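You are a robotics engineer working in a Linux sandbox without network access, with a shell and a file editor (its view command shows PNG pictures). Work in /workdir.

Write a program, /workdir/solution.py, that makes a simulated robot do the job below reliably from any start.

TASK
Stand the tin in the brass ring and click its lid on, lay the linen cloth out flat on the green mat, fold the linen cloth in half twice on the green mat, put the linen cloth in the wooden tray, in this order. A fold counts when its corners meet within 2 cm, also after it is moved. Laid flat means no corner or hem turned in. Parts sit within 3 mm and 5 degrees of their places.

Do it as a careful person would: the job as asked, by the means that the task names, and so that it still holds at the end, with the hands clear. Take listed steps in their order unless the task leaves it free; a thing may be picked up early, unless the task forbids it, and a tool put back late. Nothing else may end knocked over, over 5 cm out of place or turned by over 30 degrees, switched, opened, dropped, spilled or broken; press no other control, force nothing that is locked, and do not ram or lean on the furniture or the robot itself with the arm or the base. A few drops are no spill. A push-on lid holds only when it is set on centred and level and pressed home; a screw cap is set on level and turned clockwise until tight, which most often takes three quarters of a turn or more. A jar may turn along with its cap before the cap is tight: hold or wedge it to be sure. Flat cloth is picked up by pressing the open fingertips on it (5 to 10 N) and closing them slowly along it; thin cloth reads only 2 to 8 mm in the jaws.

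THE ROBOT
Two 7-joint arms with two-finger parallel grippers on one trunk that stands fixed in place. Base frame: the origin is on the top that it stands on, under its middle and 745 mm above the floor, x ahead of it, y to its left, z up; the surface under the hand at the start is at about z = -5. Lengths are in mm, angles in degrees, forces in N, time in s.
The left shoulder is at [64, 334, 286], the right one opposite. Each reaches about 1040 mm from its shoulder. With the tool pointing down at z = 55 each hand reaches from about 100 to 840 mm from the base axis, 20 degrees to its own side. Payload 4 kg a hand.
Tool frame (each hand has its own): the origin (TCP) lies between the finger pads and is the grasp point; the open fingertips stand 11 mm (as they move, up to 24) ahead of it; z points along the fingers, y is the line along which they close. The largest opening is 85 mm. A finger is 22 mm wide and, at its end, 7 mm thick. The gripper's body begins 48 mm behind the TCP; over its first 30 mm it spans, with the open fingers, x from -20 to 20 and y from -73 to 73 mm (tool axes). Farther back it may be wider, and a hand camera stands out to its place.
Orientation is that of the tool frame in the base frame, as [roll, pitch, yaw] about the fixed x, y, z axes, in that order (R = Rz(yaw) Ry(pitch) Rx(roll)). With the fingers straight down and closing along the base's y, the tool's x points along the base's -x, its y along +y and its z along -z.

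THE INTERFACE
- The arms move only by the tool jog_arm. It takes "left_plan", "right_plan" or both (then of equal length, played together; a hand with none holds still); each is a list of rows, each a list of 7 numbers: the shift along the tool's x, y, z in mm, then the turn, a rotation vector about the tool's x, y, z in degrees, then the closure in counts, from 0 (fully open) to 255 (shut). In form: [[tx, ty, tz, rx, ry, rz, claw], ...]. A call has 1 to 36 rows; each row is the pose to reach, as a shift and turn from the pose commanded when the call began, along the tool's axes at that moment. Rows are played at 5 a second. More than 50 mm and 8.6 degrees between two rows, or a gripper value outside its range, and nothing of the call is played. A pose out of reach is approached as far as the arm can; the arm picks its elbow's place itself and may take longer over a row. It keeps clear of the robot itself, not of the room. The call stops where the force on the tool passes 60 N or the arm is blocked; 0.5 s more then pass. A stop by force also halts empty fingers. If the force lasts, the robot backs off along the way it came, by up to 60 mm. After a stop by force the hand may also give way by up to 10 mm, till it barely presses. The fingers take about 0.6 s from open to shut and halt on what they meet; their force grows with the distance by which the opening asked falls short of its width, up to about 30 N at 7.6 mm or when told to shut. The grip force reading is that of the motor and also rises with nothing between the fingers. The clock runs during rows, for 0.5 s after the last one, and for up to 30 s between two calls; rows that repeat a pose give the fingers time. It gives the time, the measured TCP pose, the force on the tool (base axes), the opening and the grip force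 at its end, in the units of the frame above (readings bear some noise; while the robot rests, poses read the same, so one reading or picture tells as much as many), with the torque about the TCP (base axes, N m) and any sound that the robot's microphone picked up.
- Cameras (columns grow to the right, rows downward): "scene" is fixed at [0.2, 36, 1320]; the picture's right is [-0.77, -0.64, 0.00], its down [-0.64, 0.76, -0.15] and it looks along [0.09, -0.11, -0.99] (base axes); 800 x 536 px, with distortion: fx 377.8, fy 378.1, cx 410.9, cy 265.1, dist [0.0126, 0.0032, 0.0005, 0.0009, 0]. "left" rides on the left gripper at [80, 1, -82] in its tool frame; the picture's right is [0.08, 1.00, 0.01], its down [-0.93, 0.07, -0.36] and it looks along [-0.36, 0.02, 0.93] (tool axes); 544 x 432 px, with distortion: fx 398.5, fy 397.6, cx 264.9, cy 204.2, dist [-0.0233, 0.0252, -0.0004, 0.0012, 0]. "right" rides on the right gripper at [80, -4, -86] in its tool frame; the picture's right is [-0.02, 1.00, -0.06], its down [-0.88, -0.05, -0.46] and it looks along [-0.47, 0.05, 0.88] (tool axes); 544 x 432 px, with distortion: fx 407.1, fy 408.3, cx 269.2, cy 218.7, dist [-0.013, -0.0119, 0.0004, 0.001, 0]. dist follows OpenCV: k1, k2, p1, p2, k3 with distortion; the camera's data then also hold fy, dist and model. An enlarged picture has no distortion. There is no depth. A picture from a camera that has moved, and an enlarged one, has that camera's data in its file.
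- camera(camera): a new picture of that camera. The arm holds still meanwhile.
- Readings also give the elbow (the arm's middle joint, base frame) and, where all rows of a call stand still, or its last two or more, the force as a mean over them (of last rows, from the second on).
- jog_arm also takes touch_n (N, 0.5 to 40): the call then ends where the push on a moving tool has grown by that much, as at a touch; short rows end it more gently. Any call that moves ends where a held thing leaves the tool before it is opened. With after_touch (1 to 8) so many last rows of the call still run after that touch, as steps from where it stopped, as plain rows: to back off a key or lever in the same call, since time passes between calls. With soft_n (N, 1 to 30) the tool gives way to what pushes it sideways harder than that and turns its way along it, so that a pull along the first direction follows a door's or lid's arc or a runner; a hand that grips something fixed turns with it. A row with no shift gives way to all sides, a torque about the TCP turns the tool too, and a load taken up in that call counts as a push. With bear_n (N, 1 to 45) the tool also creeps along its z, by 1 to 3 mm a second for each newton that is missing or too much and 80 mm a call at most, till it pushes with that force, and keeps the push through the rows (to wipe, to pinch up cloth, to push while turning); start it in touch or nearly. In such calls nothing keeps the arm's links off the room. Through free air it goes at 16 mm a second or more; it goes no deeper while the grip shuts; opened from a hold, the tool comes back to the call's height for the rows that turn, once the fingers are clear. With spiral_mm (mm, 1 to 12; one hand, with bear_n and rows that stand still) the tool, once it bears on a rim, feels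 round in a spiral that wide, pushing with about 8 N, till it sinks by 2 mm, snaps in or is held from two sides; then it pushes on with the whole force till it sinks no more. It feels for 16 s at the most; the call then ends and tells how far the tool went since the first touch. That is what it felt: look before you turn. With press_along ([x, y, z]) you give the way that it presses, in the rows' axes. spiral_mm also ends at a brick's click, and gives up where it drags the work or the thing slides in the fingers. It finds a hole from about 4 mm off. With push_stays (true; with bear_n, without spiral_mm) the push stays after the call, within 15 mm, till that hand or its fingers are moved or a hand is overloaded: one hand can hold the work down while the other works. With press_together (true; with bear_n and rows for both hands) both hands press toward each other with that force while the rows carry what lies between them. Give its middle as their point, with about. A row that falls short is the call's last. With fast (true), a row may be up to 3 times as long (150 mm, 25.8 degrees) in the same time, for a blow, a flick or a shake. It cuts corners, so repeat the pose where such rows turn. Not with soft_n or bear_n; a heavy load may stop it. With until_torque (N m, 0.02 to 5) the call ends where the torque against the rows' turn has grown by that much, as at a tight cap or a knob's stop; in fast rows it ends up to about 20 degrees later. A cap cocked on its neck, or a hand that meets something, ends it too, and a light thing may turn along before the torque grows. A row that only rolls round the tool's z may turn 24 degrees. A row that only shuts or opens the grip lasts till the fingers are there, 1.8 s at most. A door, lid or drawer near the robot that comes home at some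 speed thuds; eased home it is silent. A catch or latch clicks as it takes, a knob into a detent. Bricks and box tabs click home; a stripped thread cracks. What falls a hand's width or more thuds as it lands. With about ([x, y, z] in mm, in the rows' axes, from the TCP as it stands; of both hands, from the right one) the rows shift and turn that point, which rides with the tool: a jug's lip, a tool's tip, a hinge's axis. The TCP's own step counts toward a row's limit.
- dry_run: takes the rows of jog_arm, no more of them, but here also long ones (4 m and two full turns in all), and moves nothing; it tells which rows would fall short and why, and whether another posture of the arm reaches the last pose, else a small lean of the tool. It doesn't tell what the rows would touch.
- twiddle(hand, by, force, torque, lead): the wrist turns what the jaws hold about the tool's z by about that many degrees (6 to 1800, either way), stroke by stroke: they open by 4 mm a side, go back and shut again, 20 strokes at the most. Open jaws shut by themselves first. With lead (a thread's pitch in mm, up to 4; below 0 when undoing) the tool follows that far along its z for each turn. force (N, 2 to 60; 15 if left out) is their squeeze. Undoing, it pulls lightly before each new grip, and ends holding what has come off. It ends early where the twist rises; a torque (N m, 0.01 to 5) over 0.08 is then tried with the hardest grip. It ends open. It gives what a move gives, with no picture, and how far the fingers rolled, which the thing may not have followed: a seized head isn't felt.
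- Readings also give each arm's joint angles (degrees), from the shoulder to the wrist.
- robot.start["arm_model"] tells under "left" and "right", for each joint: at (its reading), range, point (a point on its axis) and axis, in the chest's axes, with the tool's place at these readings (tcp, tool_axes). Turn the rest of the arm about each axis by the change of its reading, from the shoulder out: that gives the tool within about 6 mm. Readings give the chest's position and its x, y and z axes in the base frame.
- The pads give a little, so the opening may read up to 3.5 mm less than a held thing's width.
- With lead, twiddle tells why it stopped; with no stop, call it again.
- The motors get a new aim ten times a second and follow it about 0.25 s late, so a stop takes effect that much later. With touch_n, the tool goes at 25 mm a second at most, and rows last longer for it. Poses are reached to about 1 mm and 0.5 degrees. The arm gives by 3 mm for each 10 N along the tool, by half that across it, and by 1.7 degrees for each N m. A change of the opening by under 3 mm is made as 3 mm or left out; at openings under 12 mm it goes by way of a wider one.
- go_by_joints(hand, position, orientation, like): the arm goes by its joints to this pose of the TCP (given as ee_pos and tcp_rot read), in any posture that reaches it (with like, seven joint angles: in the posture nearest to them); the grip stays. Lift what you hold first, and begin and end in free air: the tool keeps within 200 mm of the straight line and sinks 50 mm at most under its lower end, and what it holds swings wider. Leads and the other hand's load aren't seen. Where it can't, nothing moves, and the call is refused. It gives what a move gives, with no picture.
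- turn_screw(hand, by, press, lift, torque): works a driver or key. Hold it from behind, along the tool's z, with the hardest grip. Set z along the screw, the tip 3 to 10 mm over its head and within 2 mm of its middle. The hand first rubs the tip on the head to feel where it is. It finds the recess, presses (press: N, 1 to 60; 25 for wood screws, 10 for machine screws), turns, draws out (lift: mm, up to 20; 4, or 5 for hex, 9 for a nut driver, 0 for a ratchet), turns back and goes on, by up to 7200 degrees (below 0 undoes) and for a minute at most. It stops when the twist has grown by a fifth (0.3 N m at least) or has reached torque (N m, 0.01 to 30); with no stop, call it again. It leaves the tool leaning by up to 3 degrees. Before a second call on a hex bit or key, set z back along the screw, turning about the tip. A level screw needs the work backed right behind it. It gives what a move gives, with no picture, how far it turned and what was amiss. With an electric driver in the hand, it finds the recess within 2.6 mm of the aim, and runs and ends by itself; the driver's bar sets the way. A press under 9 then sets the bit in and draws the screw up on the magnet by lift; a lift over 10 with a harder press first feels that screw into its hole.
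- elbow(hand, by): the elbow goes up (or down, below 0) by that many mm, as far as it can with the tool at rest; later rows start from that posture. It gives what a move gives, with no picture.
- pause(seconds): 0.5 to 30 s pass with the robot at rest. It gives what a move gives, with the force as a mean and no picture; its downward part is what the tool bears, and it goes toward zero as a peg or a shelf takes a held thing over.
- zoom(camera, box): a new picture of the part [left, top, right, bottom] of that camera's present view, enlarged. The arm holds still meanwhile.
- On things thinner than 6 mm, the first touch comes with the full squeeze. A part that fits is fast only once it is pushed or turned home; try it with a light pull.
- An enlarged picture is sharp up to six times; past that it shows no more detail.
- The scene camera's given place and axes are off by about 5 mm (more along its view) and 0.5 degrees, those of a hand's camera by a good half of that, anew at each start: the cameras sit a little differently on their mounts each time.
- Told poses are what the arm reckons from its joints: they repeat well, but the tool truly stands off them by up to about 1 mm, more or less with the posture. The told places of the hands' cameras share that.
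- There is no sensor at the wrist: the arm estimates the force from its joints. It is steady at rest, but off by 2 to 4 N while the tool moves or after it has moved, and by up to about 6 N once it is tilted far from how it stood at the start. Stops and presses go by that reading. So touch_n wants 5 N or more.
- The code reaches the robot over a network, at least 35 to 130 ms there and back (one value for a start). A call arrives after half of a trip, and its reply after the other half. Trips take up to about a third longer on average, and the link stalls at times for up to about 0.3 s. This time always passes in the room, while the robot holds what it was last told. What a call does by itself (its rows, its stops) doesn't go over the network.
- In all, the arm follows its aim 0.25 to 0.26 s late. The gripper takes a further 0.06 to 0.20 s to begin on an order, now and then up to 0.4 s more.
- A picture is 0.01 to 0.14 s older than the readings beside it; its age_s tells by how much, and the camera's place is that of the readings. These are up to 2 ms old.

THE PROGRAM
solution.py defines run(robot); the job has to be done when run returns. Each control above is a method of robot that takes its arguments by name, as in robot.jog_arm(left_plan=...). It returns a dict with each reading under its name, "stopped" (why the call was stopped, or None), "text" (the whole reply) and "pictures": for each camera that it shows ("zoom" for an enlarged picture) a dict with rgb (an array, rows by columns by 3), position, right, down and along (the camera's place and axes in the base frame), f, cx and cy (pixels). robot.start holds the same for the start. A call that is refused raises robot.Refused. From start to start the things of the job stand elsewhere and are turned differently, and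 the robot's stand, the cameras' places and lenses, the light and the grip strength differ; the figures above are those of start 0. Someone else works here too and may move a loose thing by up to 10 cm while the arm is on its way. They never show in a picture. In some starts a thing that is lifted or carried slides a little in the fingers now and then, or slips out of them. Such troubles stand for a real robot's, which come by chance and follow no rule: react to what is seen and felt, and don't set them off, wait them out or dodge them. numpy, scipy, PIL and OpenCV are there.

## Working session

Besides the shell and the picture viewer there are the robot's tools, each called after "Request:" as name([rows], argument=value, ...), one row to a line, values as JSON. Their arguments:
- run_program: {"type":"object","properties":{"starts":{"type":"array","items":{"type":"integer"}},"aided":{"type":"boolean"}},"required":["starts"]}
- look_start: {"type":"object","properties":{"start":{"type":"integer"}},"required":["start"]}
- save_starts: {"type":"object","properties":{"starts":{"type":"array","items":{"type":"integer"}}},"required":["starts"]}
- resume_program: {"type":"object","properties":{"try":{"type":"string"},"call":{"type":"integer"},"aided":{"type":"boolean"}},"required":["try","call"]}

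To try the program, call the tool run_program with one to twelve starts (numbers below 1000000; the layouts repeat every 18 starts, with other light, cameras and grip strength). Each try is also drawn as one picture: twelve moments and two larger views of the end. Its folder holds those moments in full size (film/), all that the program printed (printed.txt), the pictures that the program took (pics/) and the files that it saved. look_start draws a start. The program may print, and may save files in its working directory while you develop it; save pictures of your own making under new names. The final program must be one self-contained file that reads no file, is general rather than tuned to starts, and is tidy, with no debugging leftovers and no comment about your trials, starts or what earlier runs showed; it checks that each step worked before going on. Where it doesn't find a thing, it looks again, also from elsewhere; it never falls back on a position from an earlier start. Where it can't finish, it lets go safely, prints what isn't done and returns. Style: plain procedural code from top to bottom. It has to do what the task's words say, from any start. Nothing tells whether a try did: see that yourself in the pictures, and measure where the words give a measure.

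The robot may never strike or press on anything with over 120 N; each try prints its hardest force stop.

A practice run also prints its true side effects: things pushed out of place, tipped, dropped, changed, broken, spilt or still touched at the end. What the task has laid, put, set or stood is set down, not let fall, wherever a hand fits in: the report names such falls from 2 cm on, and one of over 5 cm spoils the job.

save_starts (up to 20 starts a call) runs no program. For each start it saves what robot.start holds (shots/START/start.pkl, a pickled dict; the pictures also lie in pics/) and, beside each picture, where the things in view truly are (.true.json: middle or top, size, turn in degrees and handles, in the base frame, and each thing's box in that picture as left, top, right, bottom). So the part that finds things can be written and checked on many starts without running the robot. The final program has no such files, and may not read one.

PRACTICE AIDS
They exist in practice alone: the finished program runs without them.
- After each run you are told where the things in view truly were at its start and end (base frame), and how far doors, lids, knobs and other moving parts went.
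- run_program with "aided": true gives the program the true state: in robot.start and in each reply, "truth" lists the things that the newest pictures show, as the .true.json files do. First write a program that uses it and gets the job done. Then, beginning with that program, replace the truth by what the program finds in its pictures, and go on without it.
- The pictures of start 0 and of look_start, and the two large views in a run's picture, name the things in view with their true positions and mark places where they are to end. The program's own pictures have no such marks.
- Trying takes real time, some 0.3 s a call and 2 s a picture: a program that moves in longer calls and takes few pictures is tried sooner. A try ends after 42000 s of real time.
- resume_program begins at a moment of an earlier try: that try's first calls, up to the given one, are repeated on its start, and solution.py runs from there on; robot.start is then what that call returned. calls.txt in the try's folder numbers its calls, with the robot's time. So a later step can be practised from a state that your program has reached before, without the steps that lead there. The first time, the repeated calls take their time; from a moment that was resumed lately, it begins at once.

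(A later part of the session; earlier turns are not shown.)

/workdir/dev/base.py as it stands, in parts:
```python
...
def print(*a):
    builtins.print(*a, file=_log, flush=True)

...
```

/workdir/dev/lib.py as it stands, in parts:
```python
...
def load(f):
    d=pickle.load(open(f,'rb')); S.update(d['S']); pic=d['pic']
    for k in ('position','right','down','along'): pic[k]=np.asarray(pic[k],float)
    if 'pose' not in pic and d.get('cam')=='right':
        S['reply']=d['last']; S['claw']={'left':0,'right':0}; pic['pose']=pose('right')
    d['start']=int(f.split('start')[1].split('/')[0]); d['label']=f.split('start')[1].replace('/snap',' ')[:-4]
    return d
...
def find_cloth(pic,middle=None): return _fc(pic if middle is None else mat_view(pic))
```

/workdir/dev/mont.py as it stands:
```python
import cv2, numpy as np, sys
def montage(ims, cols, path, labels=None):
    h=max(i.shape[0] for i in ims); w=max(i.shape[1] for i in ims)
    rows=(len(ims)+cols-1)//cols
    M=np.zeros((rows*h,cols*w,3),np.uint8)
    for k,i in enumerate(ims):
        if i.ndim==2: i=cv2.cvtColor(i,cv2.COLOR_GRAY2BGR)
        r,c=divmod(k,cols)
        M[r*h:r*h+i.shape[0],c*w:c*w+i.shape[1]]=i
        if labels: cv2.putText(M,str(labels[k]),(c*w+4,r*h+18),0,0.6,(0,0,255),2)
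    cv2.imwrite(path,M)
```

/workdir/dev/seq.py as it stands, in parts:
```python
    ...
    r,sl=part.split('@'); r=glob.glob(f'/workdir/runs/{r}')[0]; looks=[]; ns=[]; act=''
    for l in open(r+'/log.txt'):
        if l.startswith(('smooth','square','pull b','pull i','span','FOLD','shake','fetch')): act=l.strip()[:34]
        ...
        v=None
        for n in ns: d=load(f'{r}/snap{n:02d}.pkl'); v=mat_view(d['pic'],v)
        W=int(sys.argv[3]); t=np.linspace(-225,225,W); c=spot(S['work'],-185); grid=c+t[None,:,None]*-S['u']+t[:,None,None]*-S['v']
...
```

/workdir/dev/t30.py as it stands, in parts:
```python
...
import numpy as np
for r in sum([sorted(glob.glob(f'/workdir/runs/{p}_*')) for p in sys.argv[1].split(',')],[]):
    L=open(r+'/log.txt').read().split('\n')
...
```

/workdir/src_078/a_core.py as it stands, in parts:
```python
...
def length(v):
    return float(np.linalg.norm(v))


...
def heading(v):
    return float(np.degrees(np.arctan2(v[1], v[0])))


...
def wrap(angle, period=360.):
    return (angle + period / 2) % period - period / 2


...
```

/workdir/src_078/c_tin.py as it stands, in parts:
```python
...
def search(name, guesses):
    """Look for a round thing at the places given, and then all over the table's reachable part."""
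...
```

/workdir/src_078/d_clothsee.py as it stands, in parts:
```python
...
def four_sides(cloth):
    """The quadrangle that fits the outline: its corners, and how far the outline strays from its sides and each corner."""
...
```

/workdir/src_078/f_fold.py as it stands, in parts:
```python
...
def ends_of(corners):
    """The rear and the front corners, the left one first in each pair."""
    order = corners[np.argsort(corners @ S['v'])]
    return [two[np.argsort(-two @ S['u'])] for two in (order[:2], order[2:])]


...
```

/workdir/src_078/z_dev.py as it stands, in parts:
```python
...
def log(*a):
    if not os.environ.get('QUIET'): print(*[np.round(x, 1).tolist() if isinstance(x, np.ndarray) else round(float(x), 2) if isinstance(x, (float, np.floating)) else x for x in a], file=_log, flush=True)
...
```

View /workdir/out/m2.png

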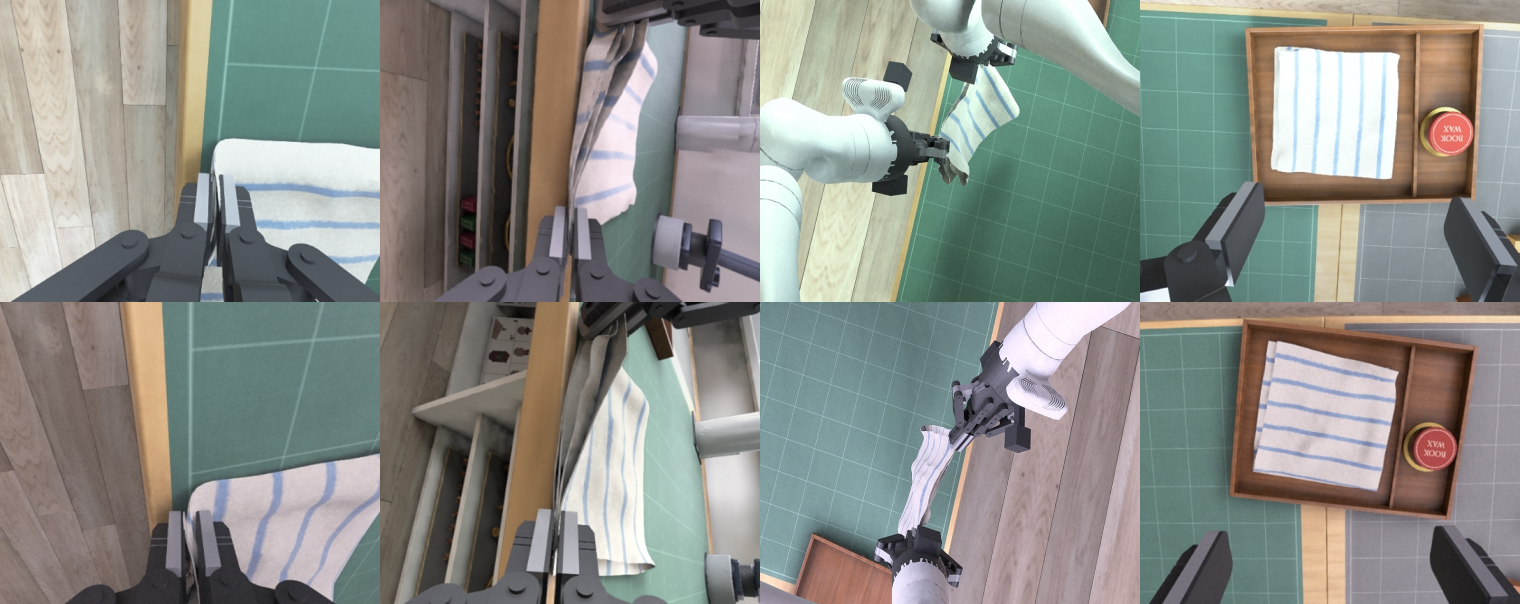

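View /workdir/out/m1.png

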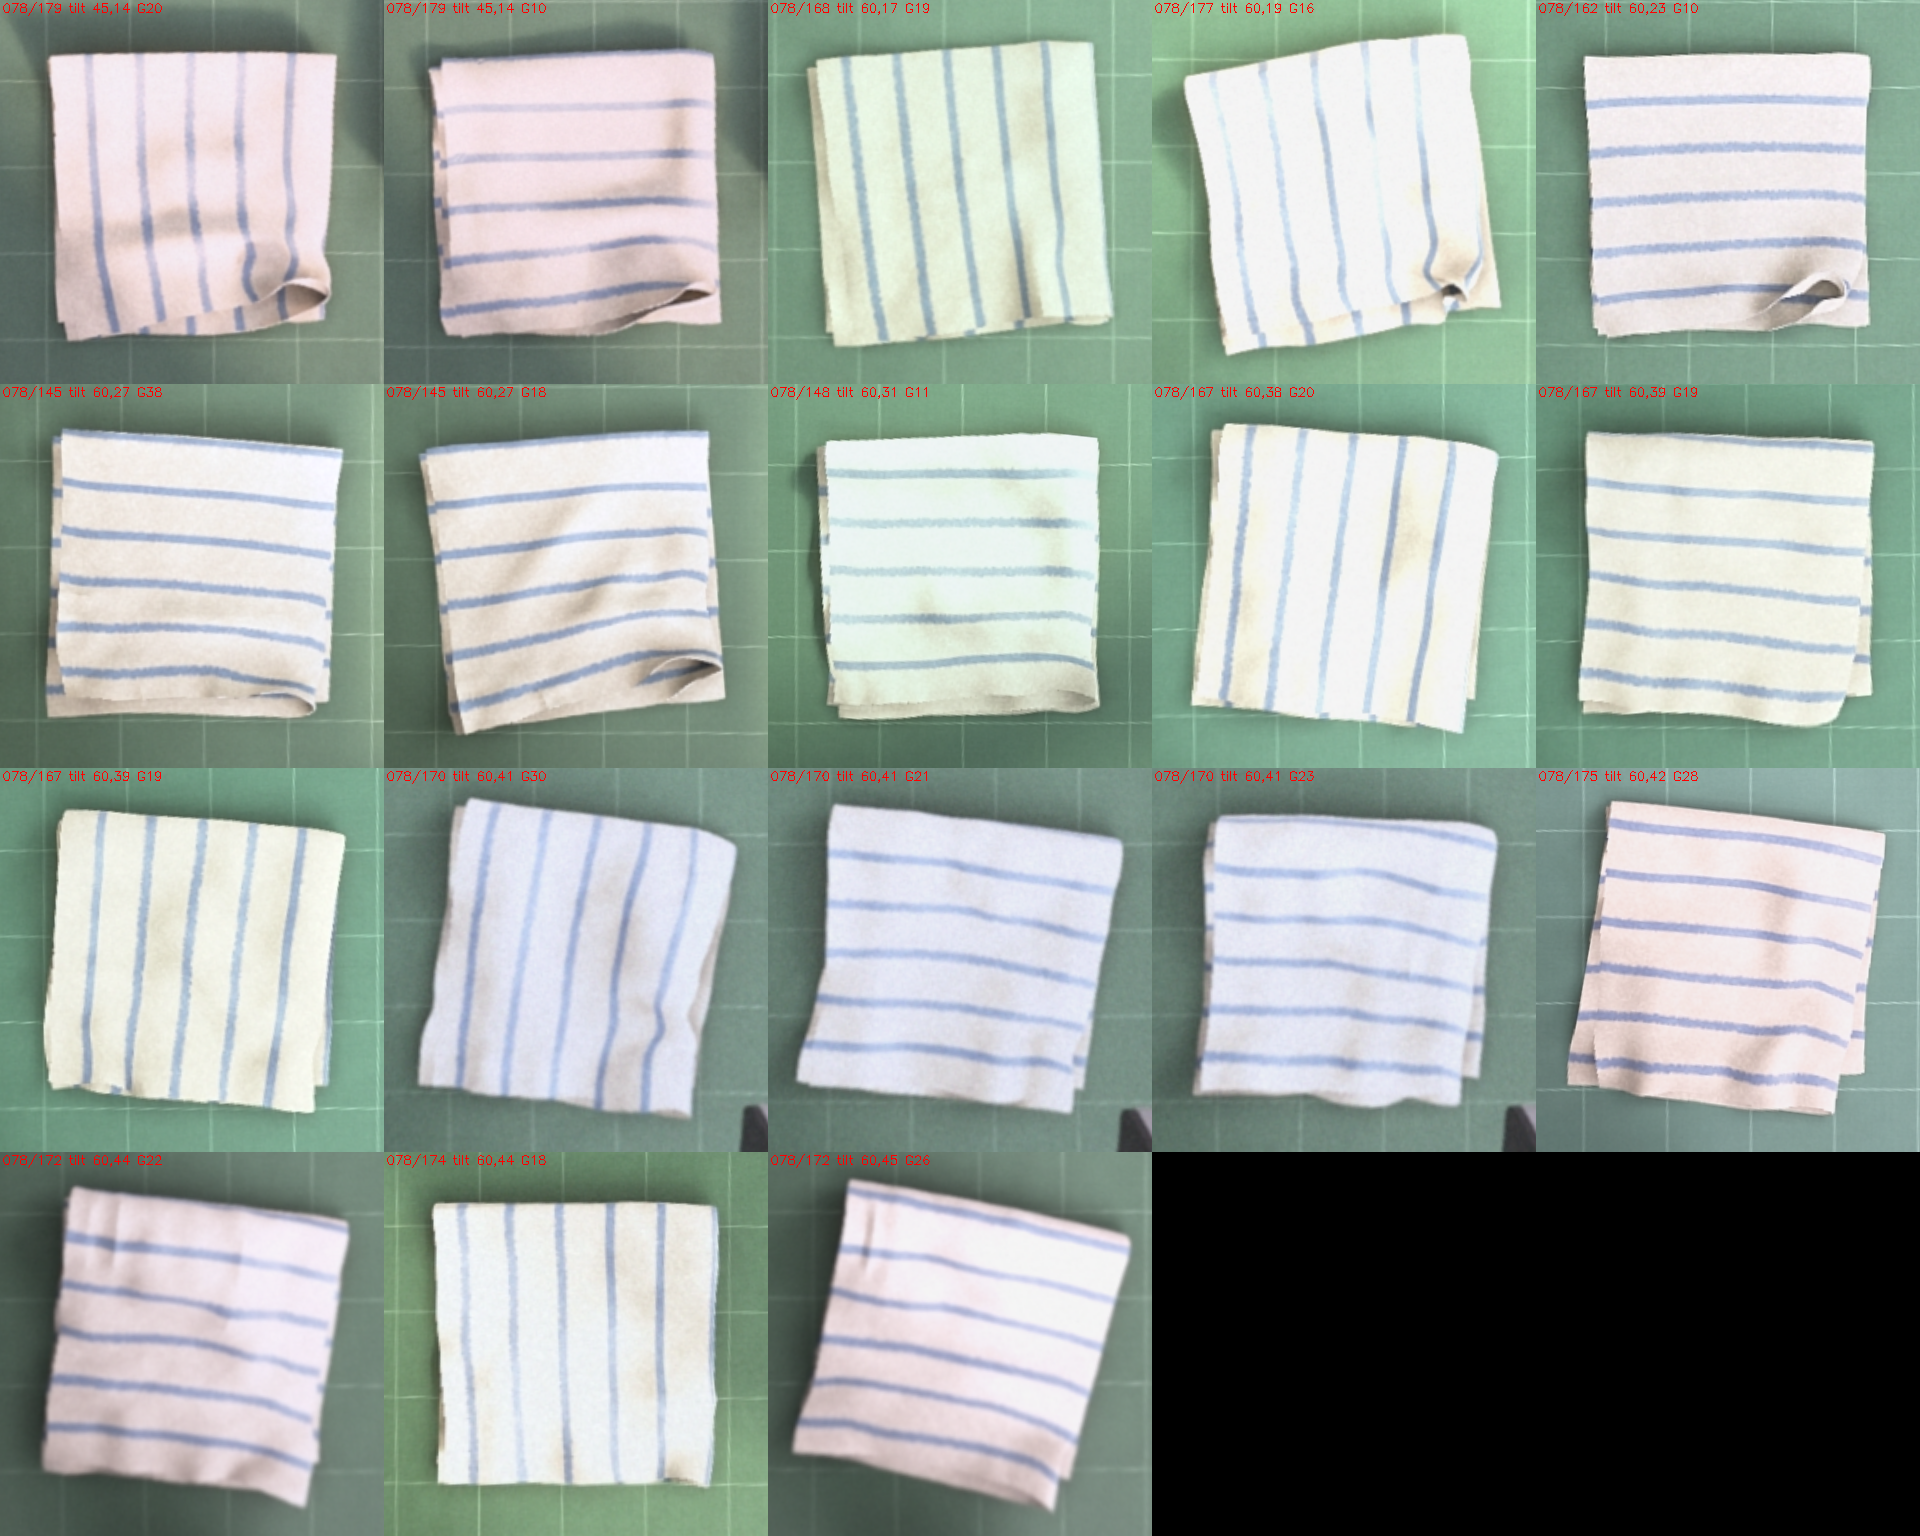

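```bash
cd /workdir/dev; cat lib.py | head -60; cat seq.py; cat > t31.py <<'E'
import os; os.environ['QUIET']='1'
from lib import *
import re
A=[]
for r in sum([sorted(glob.glob(f'/workdir/runs/{p}_*')) for p in sys.argv[1].split(',')],[]):
    L=open(r+'/log.txt').read().split('\n')
    for i,l in enumerate(L):
        if l.startswith('FOLD1'):
            nx=lambda s:[x for x in L[i:] if x.startswith(s)][0]
            pv=lambda s:[x for x in L[:i] if x.startswith(s)][-1]
            c=nx('CLOTH'); P=np.array(eval(c[c.index('[['):]),float)
            c=pv('CLOTH'); P0=np.array(eval(c[c.index('[['):]),float)
            # before the fold: rear/front pairs
            o=np.argsort(P0[:,1]); a,b=o[:2],o[2:]
            a=a[np.argsort(P[a,1])]; b=b[np.argsort(P[b,1])]
            n=int(nx('  snap').split()[1]); d=load(f'{r}/snap{n:02d}.pkl'); cl=find_cloth(d['pic'],1)
            k,w,bl=four_sides(cl); rear,front=ends_of(k)
            sq=wrap(heading(rear[0]-rear[1])-heading(front[1]-rear[1])-90)
            print(r[-12:].replace('_start','/')[-7:],'rear',(P[a[0]]-P[b[0]]).astype(int),'front',(P[a[1]]-P[b[1]]).astype(int),'len',round(length(P[a[0]]-P[a[1]])),round(length(P[b[0]]-P[b[1]])),'sq %.0f'%(np.radians(sq)*168),'|',pv('   true')[8:].split(' z')[0],'|',pv('   seen')[8:].split(' hidden')[0])
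            A.append(np.r_[P[a[0]]-P[b[0]],P[a[1]]-P[b[1]],float(pv('   true').split('skew ')[1].split()[0]),[float(x) for x in pv('   seen').split('skew ')[1].split()[:1]]])
A=np.array(A); print(np.median(A,0),A.std(0).round(1)); print(np.corrcoef(A.T).round(2))
E
python3 t31.py 058,063,078
```

```text
import os,glob,json,sys
os.environ['OFFLINE']='1'
sys.path.insert(0,'/workdir/dev')
from mont import montage
for _f in sorted(glob.glob('/workdir/src/*.py')): exec(compile(open(_f).read(),_f,'exec'))
def things(st):
    return sum([json.load(open(f'/workdir/shots/{st%18}/pics/000_{c}.true.json'))['things'] for c in('scene','left','right')],[])+[dict(name='green mat',top=[240,153,-4],size=[960,680],yaw=102)]
def thing(st,name,key='centre'): return [t for t in things(st) if t['name']==name and key in t][0]
def load(f):
    d=pickle.load(open(f,'rb')); S.update(d['S']); pic=d['pic']
    for k in ('position','right','down','along'): pic[k]=np.asarray(pic[k],float)
    if 'pose' not in pic and d.get('cam')=='right':
        S['reply']=d['last']; S['claw']={'left':0,'right':0}; pic['pose']=pose('right')
    d['start']=int(f.split('start')[1].split('/')[0]); d['label']=f.split('start')[1].replace('/snap',' ')[:-4]
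    return d
def snaps(pat,tags=None):
    for f in sorted(glob.glob(f'/workdir/runs/{pat}/snap*.pkl')):
        d=load(f)
        if tags is None or d['tag'] in tags.split(','): yield d
def bgr(view): return np.uint8(np.clip(np.exp(view['colour'])-8,0,255))[...,::-1].copy()
_fc=find_cloth
def find_cloth(pic,middle=None): return _fc(pic if middle is None else mat_view(pic))
import os; os.environ['QUIET']='1'
from lib import *
import lib
# seq.py run first:last cols : plan views of the looks at the cloth, with the action before
ims=[]
for part in sys.argv[1].split():
    r,sl=part.split('@'); r=glob.glob(f'/workdir/runs/{r}')[0]; looks=[]; ns=[]; act=''
    for l in open(r+'/log.txt'):
        if l.startswith(('smooth','square','pull b','pull i','span','FOLD','shake','fetch')): act=l.strip()[:34]
        if l.startswith('  snap') and l.split()[2]=='cloth': ns.append(int(l.split()[1]))
        elif ns: looks.append((ns,act)); ns=[]
    for ns,act in eval(f'looks[{sl}]'):
        v=None
        for n in ns: d=load(f'{r}/snap{n:02d}.pkl'); v=mat_view(d['pic'],v)
        W=int(sys.argv[3]); t=np.linspace(-225,225,W); c=spot(S['work'],-185); grid=c+t[None,:,None]*-S['u']+t[:,None,None]*-S['v']
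        im=np.exp(v['colour'][cells(v,grid)])-8; im=np.uint8(np.clip((np.maximum(im,0)/np.percentile(im,97,axis=(0,1)))**1.6*250,0,255))[...,::-1].copy(); T=truth('linen cloth')
        for p in (T['own_corners'] if T else []): cv2.circle(im,(int((225-(p[:2]-c)@S['u'])*W/450),int((225-(p[:2]-c)@S['v'])*W/450)),2,(0,0,255),1)
        cv2.putText(im,d['label']+' '+act,(2,12),0,.42,(0,0,255),1); ims.append(im)
montage(ims,int(sys.argv[2]),'/workdir/out/m1.png')
063/144 rear [9 2 3] front [11  0  7] len 330 332 sq -7 | [329.0, 328.0, 326.0, 326.0] skew -10 | [332.0, 332.0, 329.0, 330.0] skew -9 -6 wavy 4.4 blunt 4.2
063/144 rear [11 -5  0] front [4 5 6] len 332 322 sq -2 | [332.0, 335.0, 333.0, 332.0] skew -2 | [336.0, 339.0, 335.0, 337.0] skew -2 1 wavy 4.0 blunt 2.9
063/146 rear [5 5 3] front [ 3 -5  2] len 329 339 sq 5 | [329.0, 326.0, 332.0, 335.0] skew 8 | [329.0, 330.0, 335.0, 336.0] skew 4 4 wavy 5.3 blunt 4.5
063/147 rear [1 4 1] front [ 5 -7  0] len 328 339 sq 5 | [337.0, 322.0, 327.0, 339.0] skew 1 | [335.0, 330.0, 331.0, 340.0] skew 4 1 wavy 4.8 blunt 4.4
063/147 rear [2 5 1] front [ 5 -5  0] len 327 337 sq 4 | [333.0, 331.0, 328.0, 335.0] skew 1 | [333.0, 336.0, 331.0, 338.0] skew 2 0 wavy 4.8 blunt 2.7
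063/150 rear [5 0 2] front [ 1 -5  9] len 330 335 sq 7 | [334.0, 326.0, 333.0, 335.0] skew 7 | [333.0, 329.0, 335.0, 338.0] skew 6 2 wavy 3.0 blunt 4.2
063/151 rear [7 2 1] front [10  1 11] len 328 330 sq -3 | [332.0, 332.0, 333.0, 332.0] skew 3 | [335.0, 335.0, 332.0, 337.0] skew 5 -3 wavy 5.4 blunt 3.2
063/153 rear [3 1 3] front [ 6 -1  2] len 329 331 sq 3 | [337.0, 327.0, 331.0, 333.0] skew 5 | [339.0, 331.0, 337.0, 336.0] skew 6 3 wavy 6.7 blunt 4.2
063/155 rear [16  8  0] front [2 5 1] len 332 335 sq 5 | [335.0, 328.0, 324.0, 335.0] skew 3 | [337.0, 333.0, 334.0, 339.0] skew -5 -5 wavy 8.4 blunt 3.6
063/155 rear [5 1 6] front [17 -1 -3] len 330 332 sq -2 | [333.0, 333.0, 335.0, 331.0] skew -10 | [336.0, 338.0, 340.0, 340.0] skew -6 -2 wavy 3.9 blunt 3.8
063/158 rear [4 0 0] front [6 5 4] len 332 327 sq 2 | [334.0, 330.0, 332.0, 333.0] skew 3 | [336.0, 333.0, 335.0, 334.0] skew 0 -0 wavy 3.8 blunt 4.1
063/160 rear [ 5 -4  1] front [ 2 -1 15] len 334 331 sq 6 | [328.0, 325.0, 332.0, 332.0] skew 3 | [330.0, 329.0, 334.0, 336.0] skew -5 3 wavy 8.0 blunt 3.0
063/161 rear [3 1 0] front [5 5 4] len 330 326 sq -1 | [336.0, 335.0, 335.0, 334.0] skew -5 | [338.0, 339.0, 340.0, 338.0] skew -1 1 wavy 2.4 blunt 3.6
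078/145 rear [ 2 18  0] front [5 3 7] len 319 334 sq 1 | [329.0, 319.0, 318.0, 335.0] skew -13 | [332.0, 338.0, 331.0, 337.0] skew 4 -2 wavy 5.1 blunt 6.9
078/145 rear [ 24 -15   0] front [13  4  1] len 335 316 sq 0 | [335.0, 335.0, 331.0, 330.0] skew -6 | [339.0, 342.0, 336.0, 338.0] skew -10 -1 wavy 2.9 blunt 5.0
078/145 rear [-1  1  2] front [ 9  4 -1] len 336 333 sq -2 | [331.0, 335.0, 333.0, 329.0] skew -11 | [339.0, 340.0, 337.0, 336.0] skew -12 -3 wavy 3.0 blunt 5.2
078/148 rear [9 4 0] front [ 1  6 11] len 335 333 sq 2 | [332.0, 333.0, 335.0, 332.0] skew 3 | [330.0, 333.0, 338.0, 335.0] skew -6 -0 wavy 5.1 blunt 6.2
078/162 rear [ 4 -5  0] front [2 6 9] len 334 323 sq 10 | [327.0, 333.0, 331.0, 335.0] skew 1 | [330.0, 335.0, 334.0, 338.0] skew -1 5 wavy 4.7 blunt 3.7
078/162 rear [ 4 -2  4] front [ 5 -1  1] len 335 334 sq 3 | [334.0, 335.0, 334.0, 329.0] skew 4 | [335.0, 337.0, 337.0, 330.0] skew 0 1 wavy 3.4 blunt 2.7
078/165 rear [6 1 1] front [5 0 3] len 338 339 sq 7 | [332.0, 336.0, 332.0, 339.0] skew 7 | [335.0, 338.0, 335.0, 342.0] skew 9 3 wavy 4.1 blunt 4.6
078/167 rear [12  5  1] front [5 4 5] len 330 331 sq -2 | [330.0, 328.0, 334.0, 335.0] skew -4 | [331.0, 331.0, 336.0, 339.0] skew -4 1 wavy 4.8 blunt 1.9
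078/167 rear [-1  4  2] front [1 5 2] len 325 324 sq -4 | [326.0, 327.0, 328.0, 328.0] skew -10 | [333.0, 334.0, 333.0, 333.0] skew -2 -4 wavy 5.9 blunt 4.6
078/167 rear [7 6 3] front [1 2 4] len 327 331 sq -6 | [329.0, 328.0, 331.0, 332.0] skew 3 | [337.0, 332.0, 333.0, 335.0] skew 1 -6 wavy 5.1 blunt 3.0
078/168 rear [7 0 4] front [6 3 2] len 331 328 sq 2 | [335.0, 324.0, 335.0, 329.0] skew -1 | [342.0, 333.0, 341.0, 337.0] skew -0 0 wavy 7.4 blunt 2.7
078/168 rear [ 6 -2  4] front [ 0  3 13] len 334 329 sq -0 | [335.0, 331.0, 335.0, 333.0] skew -2 | [342.0, 339.0, 343.0, 345.0] skew -8 -3 wavy 3.0 blunt 2.6
078/168 rear [ 5 -6  1] front [13  0 10] len 336 330 sq 3 | [336.0, 329.0, 335.0, 336.0] skew 1 | [344.0, 336.0, 340.0, 343.0] skew -1 4 wavy 8.2 blunt 2.8
078/170 rear [16  4  2] front [6 2 4] len 329 331 sq -2 | [333.0, 328.0, 324.0, 332.0] skew -2 | [333.0, 332.0, 324.0, 335.0] skew 0 -1 wavy 4.9 blunt 5.9
078/170 rear [ 6  7 16] front [ 5 -4  3] len 322 333 sq -0 | [329.0, 328.0, 323.0, 331.0] skew 5 | [333.0, 330.0, 325.0, 332.0] skew -1 -0 wavy 6.8 blunt 4.0
078/170 rear [14  6  5] front [ 9 -1 -2] len 328 335 sq 5 | [323.0, 328.0, 320.0, 332.0] skew 3 | [329.0, 334.0, 326.0, 343.0] skew -4 5 wavy 6.0 blunt 2.4
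078/172 rear [7 9 0] front [ 2 -2 15] len 322 333 sq -7 | [331.0, 324.0, 329.0, 332.0] skew 2 | [337.0, 329.0, 331.0, 333.0] skew 3 2 wavy 4.9 blunt 6.1
078/172 rear [8 2 0] front [6 3 2] len 327 326 sq 0 | [333.0, 328.0, 328.0, 321.0] skew -1 | [335.0, 336.0, 332.0, 338.0] skew 3 4 wavy 8.9 blunt 3.7
078/174 rear [ 2 -1  9] front [ 6 -5  7] len 331 335 sq 1 | [328.0, 327.0, 328.0, 331.0] skew 6 | [331.0, 331.0, 330.0, 335.0] skew 9 1 wavy 7.6 blunt 3.2
078/175 rear [ 1 13 18] front [ 5  5 10] len 324 331 sq 5 | [325.0, 326.0, 328.0, 332.0] skew 3 | [329.0, 329.0, 333.0, 337.0] skew 7 2 wavy 4.7 blunt 4.9
078/175 rear [1 0 4] front [15 -5 -2] len 330 335 sq -1 | [336.0, 331.0, 331.0, 333.0] skew -2 | [339.0, 334.0, 335.0, 341.0] skew -2 4 wavy 6.0 blunt 6.3
078/175 rear [ 3 -7  0] front [ 9 -9  6] len 327 329 sq 4 | [328.0, 326.0, 333.0, 336.0] skew 4 | [328.0, 334.0, 339.0, 340.0] skew 4 6 wavy 5.0 blunt 4.7
078/177 rear [ 6 -2  7] front [-3  4 11] len 333 327 sq -2 | [324.0, 335.0, 332.0, 330.0] skew 8 | [335.0, 339.0, 341.0, 337.0] skew 0 -5 wavy 6.8 blunt 5.0
078/177 rear [ 8 -4  7] front [-4  5  6] len 327 318 sq -2 | [320.0, 327.0, 327.0, 318.0] skew 9 | [328.0, 332.0, 332.0, 331.0] skew 3 -4 wavy 6.1 blunt 5.0
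078/179 rear [ 0 -2 13] front [ 3 -1  7] len 333 331 sq 7 | [335.0, 331.0, 328.0, 334.0] skew 9 | [344.0, 337.0, 333.0, 337.0] skew 9 -0 wavy 4.7 blunt 3.8
078/179 rear [ 1 -4  0] front [11 -5  2] len 334 335 sq 7 | [324.0, 331.0, 333.0, 334.0] skew 6 | [327.0, 333.0, 340.0, 339.0] skew 10 5 wavy 4.1 blunt 4.4
[5. 1. 2. 5. 1. 4. 3. 0.] [5.1 5.7 4.3 4.5 4.1 4.6 5.7 5.4]
[[ 1.   -0.18 -0.22  0.05  0.32 -0.04 -0.06 -0.42]
 [-0.18  1.    0.21 -0.19  0.05 -0.02 -0.16  0.17]
 [-0.22  0.21  1.   -0.09 -0.08  0.04  0.29  0.22]
 [ 0.05 -0.19 -0.09  1.   -0.31 -0.46 -0.41 -0.18]
 [ 0.32  0.05 -0.08 -0.31  1.    0.18 -0.32 -0.42]
 [-0.04 -0.02  0.04 -0.46  0.18  1.    0.24  0.11]
 [-0.06 -0.16  0.29 -0.41 -0.32  0.24  1.    0.61]
 [-0.42  0.17  0.22 -0.18 -0.42  0.11  0.61  1.  ]]
```

```bash
cd /workdir; grep -n "middle = \|middle, " src_063/f_fold.py src_058/f_fold.py | head; ls runs | sed 's/_start.*//' | sort | uniq -c | tail -30; diff src_063/f_fold.py src/f_fold.py | sed -n 1,200p | grep -n "^<" | sed -n 40,100p
```

```text
src_063/f_fold.py:129:    middle = (left + right) / 2 + way(axis + 90) * 2.3  # the half that comes to lie underneath loses a little in the fold
src_063/f_fold.py:143:    carry([at(middle, axis, 30), at(middle, axis, half + 15)], 25)
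src_063/f_fold.py:211:    middle, width = (rear + front).mean(0) / 2, np.mean([length(left - right) for left, right in (rear, front)])
src_058/f_fold.py:129:    middle = (left + right) / 2 + way(axis + 90) * 2.3  # the half that comes to lie underneath loses a little in the fold
src_058/f_fold.py:143:    carry([at(middle, axis, 30), at(middle, axis, half + 15)], 25)
src_058/f_fold.py:209:    middle, width = (rear + front).mean(0) / 2, np.mean([length(left - right) for left, right in (rear, front)])
     12 049
      1 050
      1 051
     12 052
     12 053
      1 054
     12 055
      1 056
      1 057
      1 058
      1 059
      1 060
      1 061
      1 062
     12 063
      1 064
      1 065
      1 066
      1 067
      1 068
      1 069
      1 070
      1 071
      1 072
      1 073
      1 074
      1 075
      1 076
      1 077
     12 078
114:<         return {hand: one(hand, t, height, opening, last[hand]) for hand in HANDS}
118:<     carry([at(.03, 30), at(.2, .55 * half), at(.42, .8 * half), at(.6, .8 * half), at(.92, 45)], 16)
119:<     log_tag('over')
120:<     shots = {hand: snap(hand) for hand in HANDS}
121:<     shifts = {hand: hem_beyond(shots[hand], hems[hand], -forward, 24) for hand in HANDS}
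122:<     aside = hem_beyond(shots['right'], rear[1] + forward * (20 - shifts['right']), -leftward, 20)
123:<     for hand, shift in shifts.items():  # what the other end has come forward by was drawn into the jaws, and so counts twice
124:<         goal[hand] = goal[hand] - leftward * aside - forward * (shift + min(shift + 4, 0))
125:<     log('NOTE shift', *shifts.values(), aside); log_cloth(None)
126:<     carry([at(.97, 30), at(1, 20), at(1, 9)], 16)
130:<     play({hand: [at(1, 9, w)[hand] for w in (13, 20, 27, 34, 34)] for hand in HANDS})
134:<     return folded_ends(look_at_cloth(rear.mean(0) + S['v'] * half / 2, 380), square=True)
135:< 
136:< 
137:< def push(path):
138:<     """Push with the left hand's open jaws as a fence on the mat, along a path of (xy, heading)."""
139:<     def fence(xy, angle, back=0, height=0):
140:<         return hold_pose('left', xy - way(angle) * (7 + back), height, angle, 85)
141:< 
142:<     park('right')
143:<     set_down({'left': fence(*path[0], 21)})
144:<     level = pose('left')[2] - fence(*path[0], 21)[2] - 2
145:<     if move('left', fence(*path[0], 21, level), *(fence(*point, 0, level) for point in path), step=9):
146:<         raise Mishap('the folded cloth could not be pushed')
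147:<     log_hand('pushed %.1f' % level, 'left'); log_peek('left')
148:<     move('left', fence(*path[-1], 0, level + 5), fence(*path[-1], 14, level + 7), fence(*path[-1], 16, 50), step=15)
156:< def push_to_edge(rear, front):
157:<     """Push the folded cloth by its closed side through a quarter turn, until its open side overhangs the table.
162:<     middle, width = (rear + front).mean(0) / 2, np.mean([length(left - right) for left, right in (rear, front)])
163:<     first, last = heading(S['u']) + wrap(heading(front[1] - rear[1]) + 90 - heading(S['u'])), heading(S['u']) - 90
164:<     pivot, line = middle + way(first - 90) * 105, S['table edge'] + OVERHANG + 1 - width
165:<     path = [(pivot + way(angle + 90) * 125 - way(angle) * width / 2, angle) for angle in np.linspace(first, last, 25)]
177:<         goal = spot(path[-1][0] @ S['u'], line)
178:<         push(path + [(goal, last)])
179:<         rear, front, overhangs = overhanging_end(look_at_cloth(goal + S['v'] * 75 - S['u'] * 15, 380))
180:<         if overhangs.max() > OVERHANG + 14:
187:<         if overhangs.min() > OVERHANG - 5:
196:<         line = rear.mean(0) @ S['v'] - S['front'] + OVERHANG + 4 - overhangs.mean()
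197:<         path = [(spot((rear + front).mean(0) / 2 @ S['u'], (rear @ S['v']).min() - S['front']), last)]
198:<     raise Mishap('the folded cloth does not lie at the table\'s edge')
```

```bash
cd /workdir/dev; python3 seq.py '078*165@-4:-1' 3 500
```

```text
(no output)
```

View /workdir/out/m1.png

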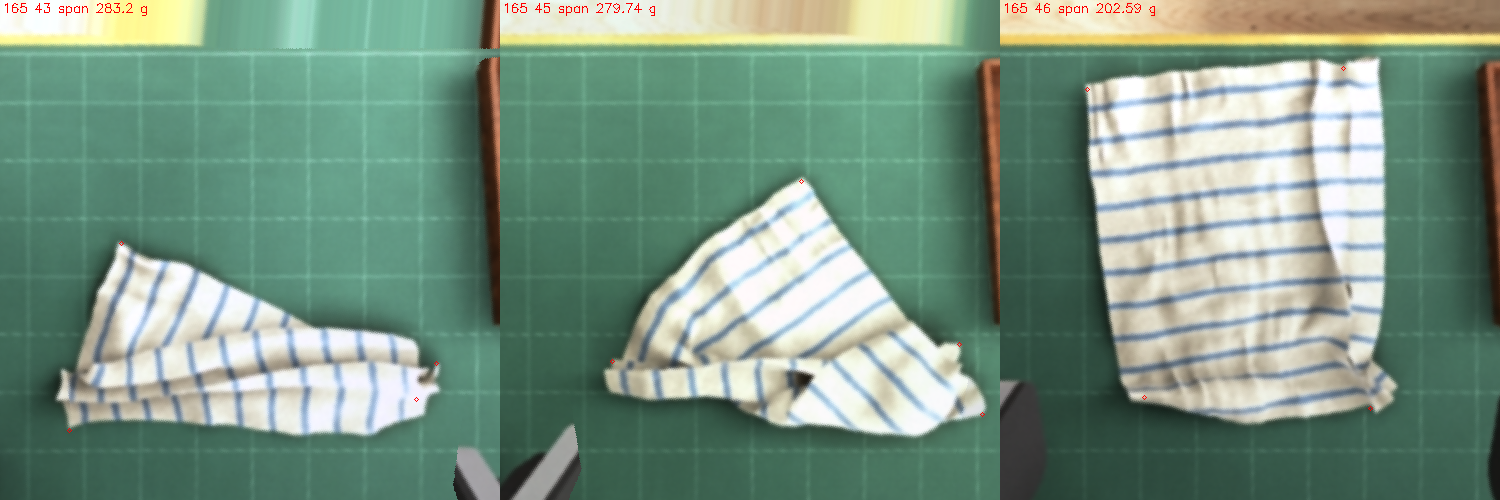

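```bash
cd /workdir/dev; cat > t32.py <<'E'
import glob,sys,re,numpy as np
rows=[]
for r in sum([sorted(glob.glob(f'/workdir/runs/{p}_*')) for p in sys.argv[1].split(',')],[]):
    L=open(r+'/log.txt').read().split('\n')
    for i,l in enumerate(L):
        if l.startswith('span') and l.endswith(sys.argv[2]):
            nx=lambda s:[x for x in L[i:] if x.startswith(s)]
            pv=lambda s:[x for x in L[:i] if x.startswith(s)][-1]
            if len(nx('CLOTH'))<1: continue
            c=nx('CLOTH'); P=np.array(eval(c[0][c[0].index('[['):]))
            p=pv('pair'); t=p.split(']')[-1].split()
            prev=pv(('span','shake','fetch','FOLD','pull b','pull i','smooth','square'))
            w=[re.search(r' w (\S+)',pv('pinch '+h))[1] for h in 'lr']
            rows.append((P[:,2].min(),r[-12:].replace('_start','/')[-7:],pv('CLOTH').split()[1],'after',prev[:4]+prev[-2:],'corner',t[0],t[1],'turn',round(float(t[2])),'w',*w,'->',c[0].split()[1],c[min(1,len(c)-1)].split()[1],np.sort(P[:,2])[:2],'rear',np.sort(P[:,1])[:2]))
rows.sort(key=lambda x:x[0])
print(len(rows))
for x in rows[:int(sys.argv[3])]: print(*x[1:])
E
python3 t32.py 049,052,053,055,063,078 O 140 | awk 'NR<32 || /turn -?[5-9][0-9] / || /turn -?1[0-9][0-9] /'
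```

```text
165
055/126 0.51 after pull4] corner 0.0 0.45 turn 5 w 9.6 2.9 -> 0.28 0.28 [-740 -740] rear [-82 -33]
078/165 0.69 after span g corner 0.29 0.0 turn 90 w 3.2 4.5 -> 0.25 0.25 [-740 -740] rear [ 7 16]
055/133 0.63 after pull0] corner 0.55 0.65 turn 5 w 1.6 1.9 -> 0.72 0.94 [-111  -46] rear [-237 -195]
055/126 0.83 after span I corner 0.0 0.26 turn 81 w 2.4 2.9 -> 0.71 0.78 [-107  -56] rear [-232 -159]
055/138 0.94 after pull54 corner 0.92 0.28 turn 1 w 2.4 2.4 -> 0.7 0.97 [-106  -78] rear [-222 -188]
055/138 0.84 after span g corner 0.85 0.02 turn 0 w 2.4 2.4 -> 0.69 0.95 [-94 -82] rear [-225 -205]
053/110 0.86 after span g corner 0.21 0.01 turn 5 w 2.4 3.2 -> 0.74 1.0 [-93 -81] rear [-238 -215]
055/136 0.53 after pull0] corner 0.81 0.57 turn -3 w 4.7 3.1 -> 0.73 0.99 [-89 -76] rear [-237 -210]
055/142 0.73 after span g corner 0.68 0.14 turn 14 w 2.4 1.9 -> 0.72 0.94 [-87 -70] rear [-229 -212]
078/170 0.62 after span g corner 0.79 0.62 turn -16 w 2.4 1.9 -> 0.67 0.89 [-85 -61] rear [-222 -201]
055/143 1.0 after pull55 corner 0.6 0.74 turn 89 w 2.0 2.0 -> 0.76 0.99 [-84 -77] rear [-237 -223]
/049/89 0.78 after span g corner 0.06 0.29 turn -10 w 2.4 2.0 -> 0.78 0.99 [-83 -68] rear [-249 -239]
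055/138 0.75 after span g corner 0.94 0.05 turn 3 w 2.0 2.0 -> 0.75 0.97 [-83 -79] rear [-224 -209]
063/150 0.79 after span g corner 0.34 0.87 turn -12 w 2.4 2.4 -> 0.74 0.96 [-83 -68] rear [-245 -228]
078/145 0.98 after smoo7] corner 0.76 0.41 turn 90 w 2.3 2.0 -> 0.81 1.0 [-83 -72] rear [-242 -232]
/052/90 0.94 after pull74 corner 0.93 0.78 turn 89 w 2.0 2.0 -> 0.79 0.97 [-82 -60] rear [-239 -236]
055/143 0.94 after pull77 corner 0.47 0.7 turn 89 w 2.0 2.0 -> 0.74 0.97 [-82 -81] rear [-235 -234]
063/161 0.81 after span g corner 0.8 0.95 turn 0 w 2.0 2.0 -> 0.79 1.0 [-82 -66] rear [-255 -233]
055/140 0.49 after span g corner 0.56 0.76 turn -11 w 2.1 2.1 -> 0.71 0.96 [-81 -78] rear [-233 -231]
055/143 0.91 after pull42 corner 0.55 0.51 turn 90 w 2.0 2.4 -> 0.71 0.96 [-81 -78] rear [-236 -229]
078/145 0.97 after smoo4] corner 0.66 0.8 turn -1 w 2.0 2.3 -> 0.8 1.0 [-81 -67] rear [-250 -228]
/052/90 0.91 after span I corner 0.86 0.5 turn 90 w 2.4 2.4 -> 0.78 1.0 [-80 -72] rear [-241 -225]
055/129 0.96 after span I corner 0.35 0.74 turn 90 w 2.0 2.4 -> 0.75 0.97 [-80 -77] rear [-234 -230]
053/116 0.95 after pull57 corner 0.82 0.78 turn 0 w 2.0 2.0 -> 0.78 0.96 [-79 -60] rear [-235 -217]
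055/138 0.9 after pull.7 corner 0.61 0.65 turn 97 w 2.4 5.6 -> 0.75 0.94 [-79   1] rear [-223 -204]
055/140 0.63 after span g corner 0.21 0.8 turn -42 w 7.6 2.1 -> 0.73 0.95 [-79 -75] rear [-233 -231]
055/141 0.67 after span g corner 0.75 0.73 turn -2 w 3.1 2.3 -> 0.7 0.88 [-79 -75] rear [-238 -237]
055/143 0.97 after span I corner 0.37 0.64 turn -1 w 2.0 2.0 -> 0.8 1.0 [-79 -67] rear [-238 -229]
078/145 0.88 after squa96 corner 0.8 0.28 turn 2 w 2.0 2.0 -> 0.8 1.0 [-79 -59] rear [-258 -242]
053/124 0.79 after span g corner 0.35 0.82 turn -2 w 4.5 2.1 -> 0.77 0.97 [-78 -64] rear [-239 -230]
055/141 0.86 after span I corner 0.65 0.67 turn 91 w 2.1 3.1 -> 0.76 0.91 [-77   1] rear [-241 -219]
052/102 0.99 after pull81 corner 0.87 0.56 turn 90 w 2.9 2.4 -> 0.78 0.98 [-72 -66] rear [-238 -236]
053/110 0.97 after span I corner 0.15 0.39 turn 83 w 2.4 2.4 -> 0.81 0.99 [-72 -66] rear [-246 -238]
053/125 0.92 after span I corner 0.56 0.74 turn 91 w 2.0 2.4 -> 0.81 0.98 [-71 -58] rear [-244 -240]
055/143 0.58 after span I corner 0.42 0.59 turn -66 w 2.0 2.0 -> 0.76 0.95 [-71 -67] rear [-231 -228]
/049/72 0.97 after pull16 corner 0.02 0.88 turn 87 w 2.5 2.5 -> 0.8 0.98 [-70 -63] rear [-243 -239]
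053/108 1.0 after pull94 corner 0.76 0.7 turn 89 w 2.3 1.9 -> 0.83 1.0 [-70 -68] rear [-253 -244]
/052/97 0.97 after pull56 corner 0.86 0.92 turn 89 w 1.9 3.1 -> 0.81 0.99 [-69 -63] rear [-245 -240]
063/144 0.61 after smoo7] corner 0.71 0.31 turn 87 w 2.0 2.4 -> 0.79 0.96 [-66 -62] rear [-250 -232]
063/147 0.98 after smoo8] corner 0.93 0.63 turn 90 w 4.9 1.9 -> 0.8 0.98 [-66 -54] rear [-251 -218]
055/143 0.88 after span g corner 0.02 0.79 turn -76 w 2.0 2.0 -> 0.78 0.94 [-65   4] rear [-239 -229]
/049/72 0.96 after span I corner 0.35 0.88 turn 90 w 4.0 1.9 -> 0.81 0.97 [-64 -58] rear [-248 -248]
053/116 0.96 after pull62 corner 0.78 0.47 turn 88 w 2.0 2.0 -> 0.8 0.94 [-58 -57] rear [-248 -218]
055/128 0.6 after span g corner 0.22 0.0 turn 78 w 1.9 1.9 -> 0.66 0.82 [-57   2] rear [-233 -149]
```

```bash
cd /workdir/dev; python3 t16.py 055,063; grep -n "def scoop_poses" -A32 ../src_063/f_fold.py; grep -n "goal = {" -B3 -A3 ../src_063/f_fold.py
```

```text
 132 | under top   1, -1 | taken low   0,  0 top-tip  18, 12 sh -2.5 | look low   0,  0 sh  5.5 sh-17.5 | down low  -2,-16 top-tip  18,  0 z 27 | end low   0,-15 top-tip  10,-44 top-low  -8,  8
 132 | under top   0, -2 | taken low   0,  1 top-tip  13, 10 sh -5.0 | look low   0,  0 sh -4.0 sh -3.5 | down low   2,  6 top-tip  14,  0 z 25 | end low   1,  4 top-tip  12,-23 top-low -10,-14
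 133 | under top   0, -2 | taken low   1,  1 top-tip  20, 14 sh  4.5 | look low   0,  0 sh  5.0 sh  5.5 | down low   3, -2 top-tip  20,  0 z 28 | end low   2,-13 top-tip  16,-30 top-low   4,  9
 136 | under top  -1,  0 | taken low  -2,  4 top-tip  17, 16 sh -2.5 | look low  -2,  4 sh -3.0 sh -2.5 | down low  -4,  2 top-tip  17,  0 z 33 | end low  -4,  1 top-tip   8,-55 top-low  -8,-22
 138 | under top   0, -9 | taken low -16, 13 top-tip  13, 10 sh-14.5 | look low -16, 12 sh-13.5 sh-12.5 | down low -18, 10 top-tip  12,  4 z 23 | end low -16, 10 top-tip   8,-22 top-low -15, 12
 140 | under top  -2, -1 | taken low  -2,  6 top-tip   9, 12 sh -7.0 | look low  -2,  6 sh -7.5 sh -7.5 | down low  -5, 10 top-tip   9,  0 z 27 | end low  -2, 10 top-tip   7,-20 top-low  -7, -1
 142 | under top  -2,  0 | taken low   0,  2 top-tip  16, 20 sh -1.0 | look low   0,  5 sh -1.0 sh -1.5 | down low   1, -2 top-tip  16,  0 z 33 | end low   2, -2 top-tip  12,-52 top-low -12,-14
 142 | under top  -1, -3 | taken low   0,  0 top-tip  20, 14 sh  3.0 | look low   0,  1 sh  2.5 sh  2.5 | down low  -3,  2 top-tip  20,  0 z 28 | end low  -2,-11 top-tip  14,-40 top-low   0,  0
 144 | under top   0,  0 | taken low -11, 12 top-tip   6, 22 sh-10.0 | look low -10, 12 | down low -12, 11 top-tip   6,  0 z 38 | end low -10,  8 top-tip  12,-34 top-low   4,  6
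 144 | under top   0,  0 | taken low  -2,  4 top-tip  16, 14 sh -0.5 | look low  -2,  4 | down low  -5,-14 top-tip  16,  0 z 29 | end low  -4,-14 top-tip  14,-24 top-low  12, 14
 146 | under top  -2, -6 | taken low   0,  0 top-tip  18, 14 sh  1.0 | look low   0,  1 | down low  -7, -4 top-tip  18,  0 z 30 | end low  -5, -6 top-tip  16,-25 top-low   3,  4
 147 | under top  -1, -2 | taken low -16, 11 top-tip  18, 22 sh-10.0 | look low -16, 10 | down low -25,  4 top-tip  19,  0 z 38 | end low -20,  4 top-tip  18,-50 top-low  13,-12
 150 | under top   0, -4 | taken low   0,  0 top-tip  22, 14 sh  0.5 | look low   1,  0 | down low   0, -4 top-tip  22,  0 z 31 | end low   2, -2 top-tip  22,-30 top-low   6,  6
 151 | under top  -2,  0 | taken low   0,  2 top-tip  14, 19 sh -0.5 | look low   0,  2 | down low   0,  1 top-tip  14,  0 z 33 | end low   0,  0 top-tip  14,-32 top-low   1,  3
 153 | under top   0,  0 | taken low  -2,  4 top-tip  18, 16 sh -4.0 | look low  -1,  4 | down low  -2,  0 top-tip  18,  0 z 32 | end low  -2,  0 top-tip  16,-30 top-low   6,  2
 155 | under top   0,  0 | taken low  -2,  3 top-tip  10, 18 sh -2.0 | look low  -3,  4 | down low  -3,  0 top-tip  10,  0 z 32 | end low  -3,  0 top-tip  12,-30 top-low   0,  1
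 158 | under top  -1,  2 | taken low  -1,  1 top-tip  14, 16 sh -3.0 | look low   0,  2 | down low  -2,  0 top-tip  14,  1 z 31 | end low  -2,  0 top-tip  14,-30 top-low   4, -4
 160 | under top  -2, -5 | taken low   0,  0 top-tip  16, 14 sh  3.0 | look low   0,  0 | down low   3,  0 top-tip  16,  0 z 28 | end low   2, -2 top-tip  16,-23 top-low   0,  4
 161 | under top   0, -8 | taken low   0,  3 top-tip  12,  7 sh -0.5 | look low   0,  4 | down low   0,  3 top-tip -54, 63 z  6 | end low   0,  4 top-tip -54, 47 top-low -63, 78
58:def scoop_poses(hand, along, overhang, tilt, splay):
59-    """The poses by which the front finger gets under an overhanging end, those that shut the jaws, and where they do."""
60-    def at(out, height, opening=wide_open(tilt)):
61-        return finger_pose(spot(along, S['table edge'] + out), height, heading(S['u']), opening, tilt, splay)
62-
63-    cos, sin = way(tilt)
64-    deep = min(wide_open(tilt) * sin - 7, 32)
65-    if tilt < 38:  # the rear finger is on the cloth and has to stand still, so the front one comes in as the jaws close
66-        travel = min((13 + deep * sin / cos) * cos ** 2, overhang + 6)
67-        closed = travel / cos
68-    else:
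69-        travel, closed = overhang + 6, 0
70-    under, gap = overhang + 10 - travel, wide_open(tilt) - closed
71-    pin = np.interp(tilt, [15, 30, 55], [overhang - 30, overhang - 26, 4])
72-    level = np.interp(tilt, [30, 55], [4 + 11 * abs(way(splay)[1]), 0])
73-    pinning = max(under - pin, 0) / cos
74-    around = ([at(overhang + 12 - 60 * cos, 110), at(overhang + 11, 25)]
75-              + [at(under + travel * (1 - t), t * closed * sin - deep, gap + closed * (1 - t)) for t in np.linspace(0, 1, 5)]
76-              + [at(under, level - pinning * sin, gap)])
77-    shutting = [at(pin + min(w, pinning) * cos, level - min(w, pinning) * sin, w)
78-                for w in (*np.linspace(gap, 29, 6), 25, 21, 17, 13, 0, 0)]
79-    return around, shutting, pin
80-
81-
82-def wide_open(tilt):
83-    return 85 if tilt < 45 else 70
84-
85-
86-def edge_tilt(hand, along, overhang, splay):
87-    """The flattest tilt with which the hand can work at the table's edge."""
88-    for tilt in range(60, 7, -1):
89-        around, shutting, _ = scoop_poses(hand, along, overhang, tilt, splay)
90-        if near_enough(hand, *around, *shutting):
161-    turn = wrap(heading(front.mean(0) - rear.mean(0)) + 90 - square)
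162-    leftward, forward = way(square + turn), way(square + turn - 90)
163-    hems = {hand: corner - leftward * SIDE[hand] * INSET for hand, corner in zip(HANDS, rear)}
164:    goal = {hand: hems[hand] + leftward * 3 + forward * (flaps[hand] + 12) for hand in HANDS}
165-
166-    def one(hand, t, height, opening, last_tilt):
167-        return finger_pose(held[hand] + (goal[hand] - held[hand]) * t, height, square + turn * t, opening,
```

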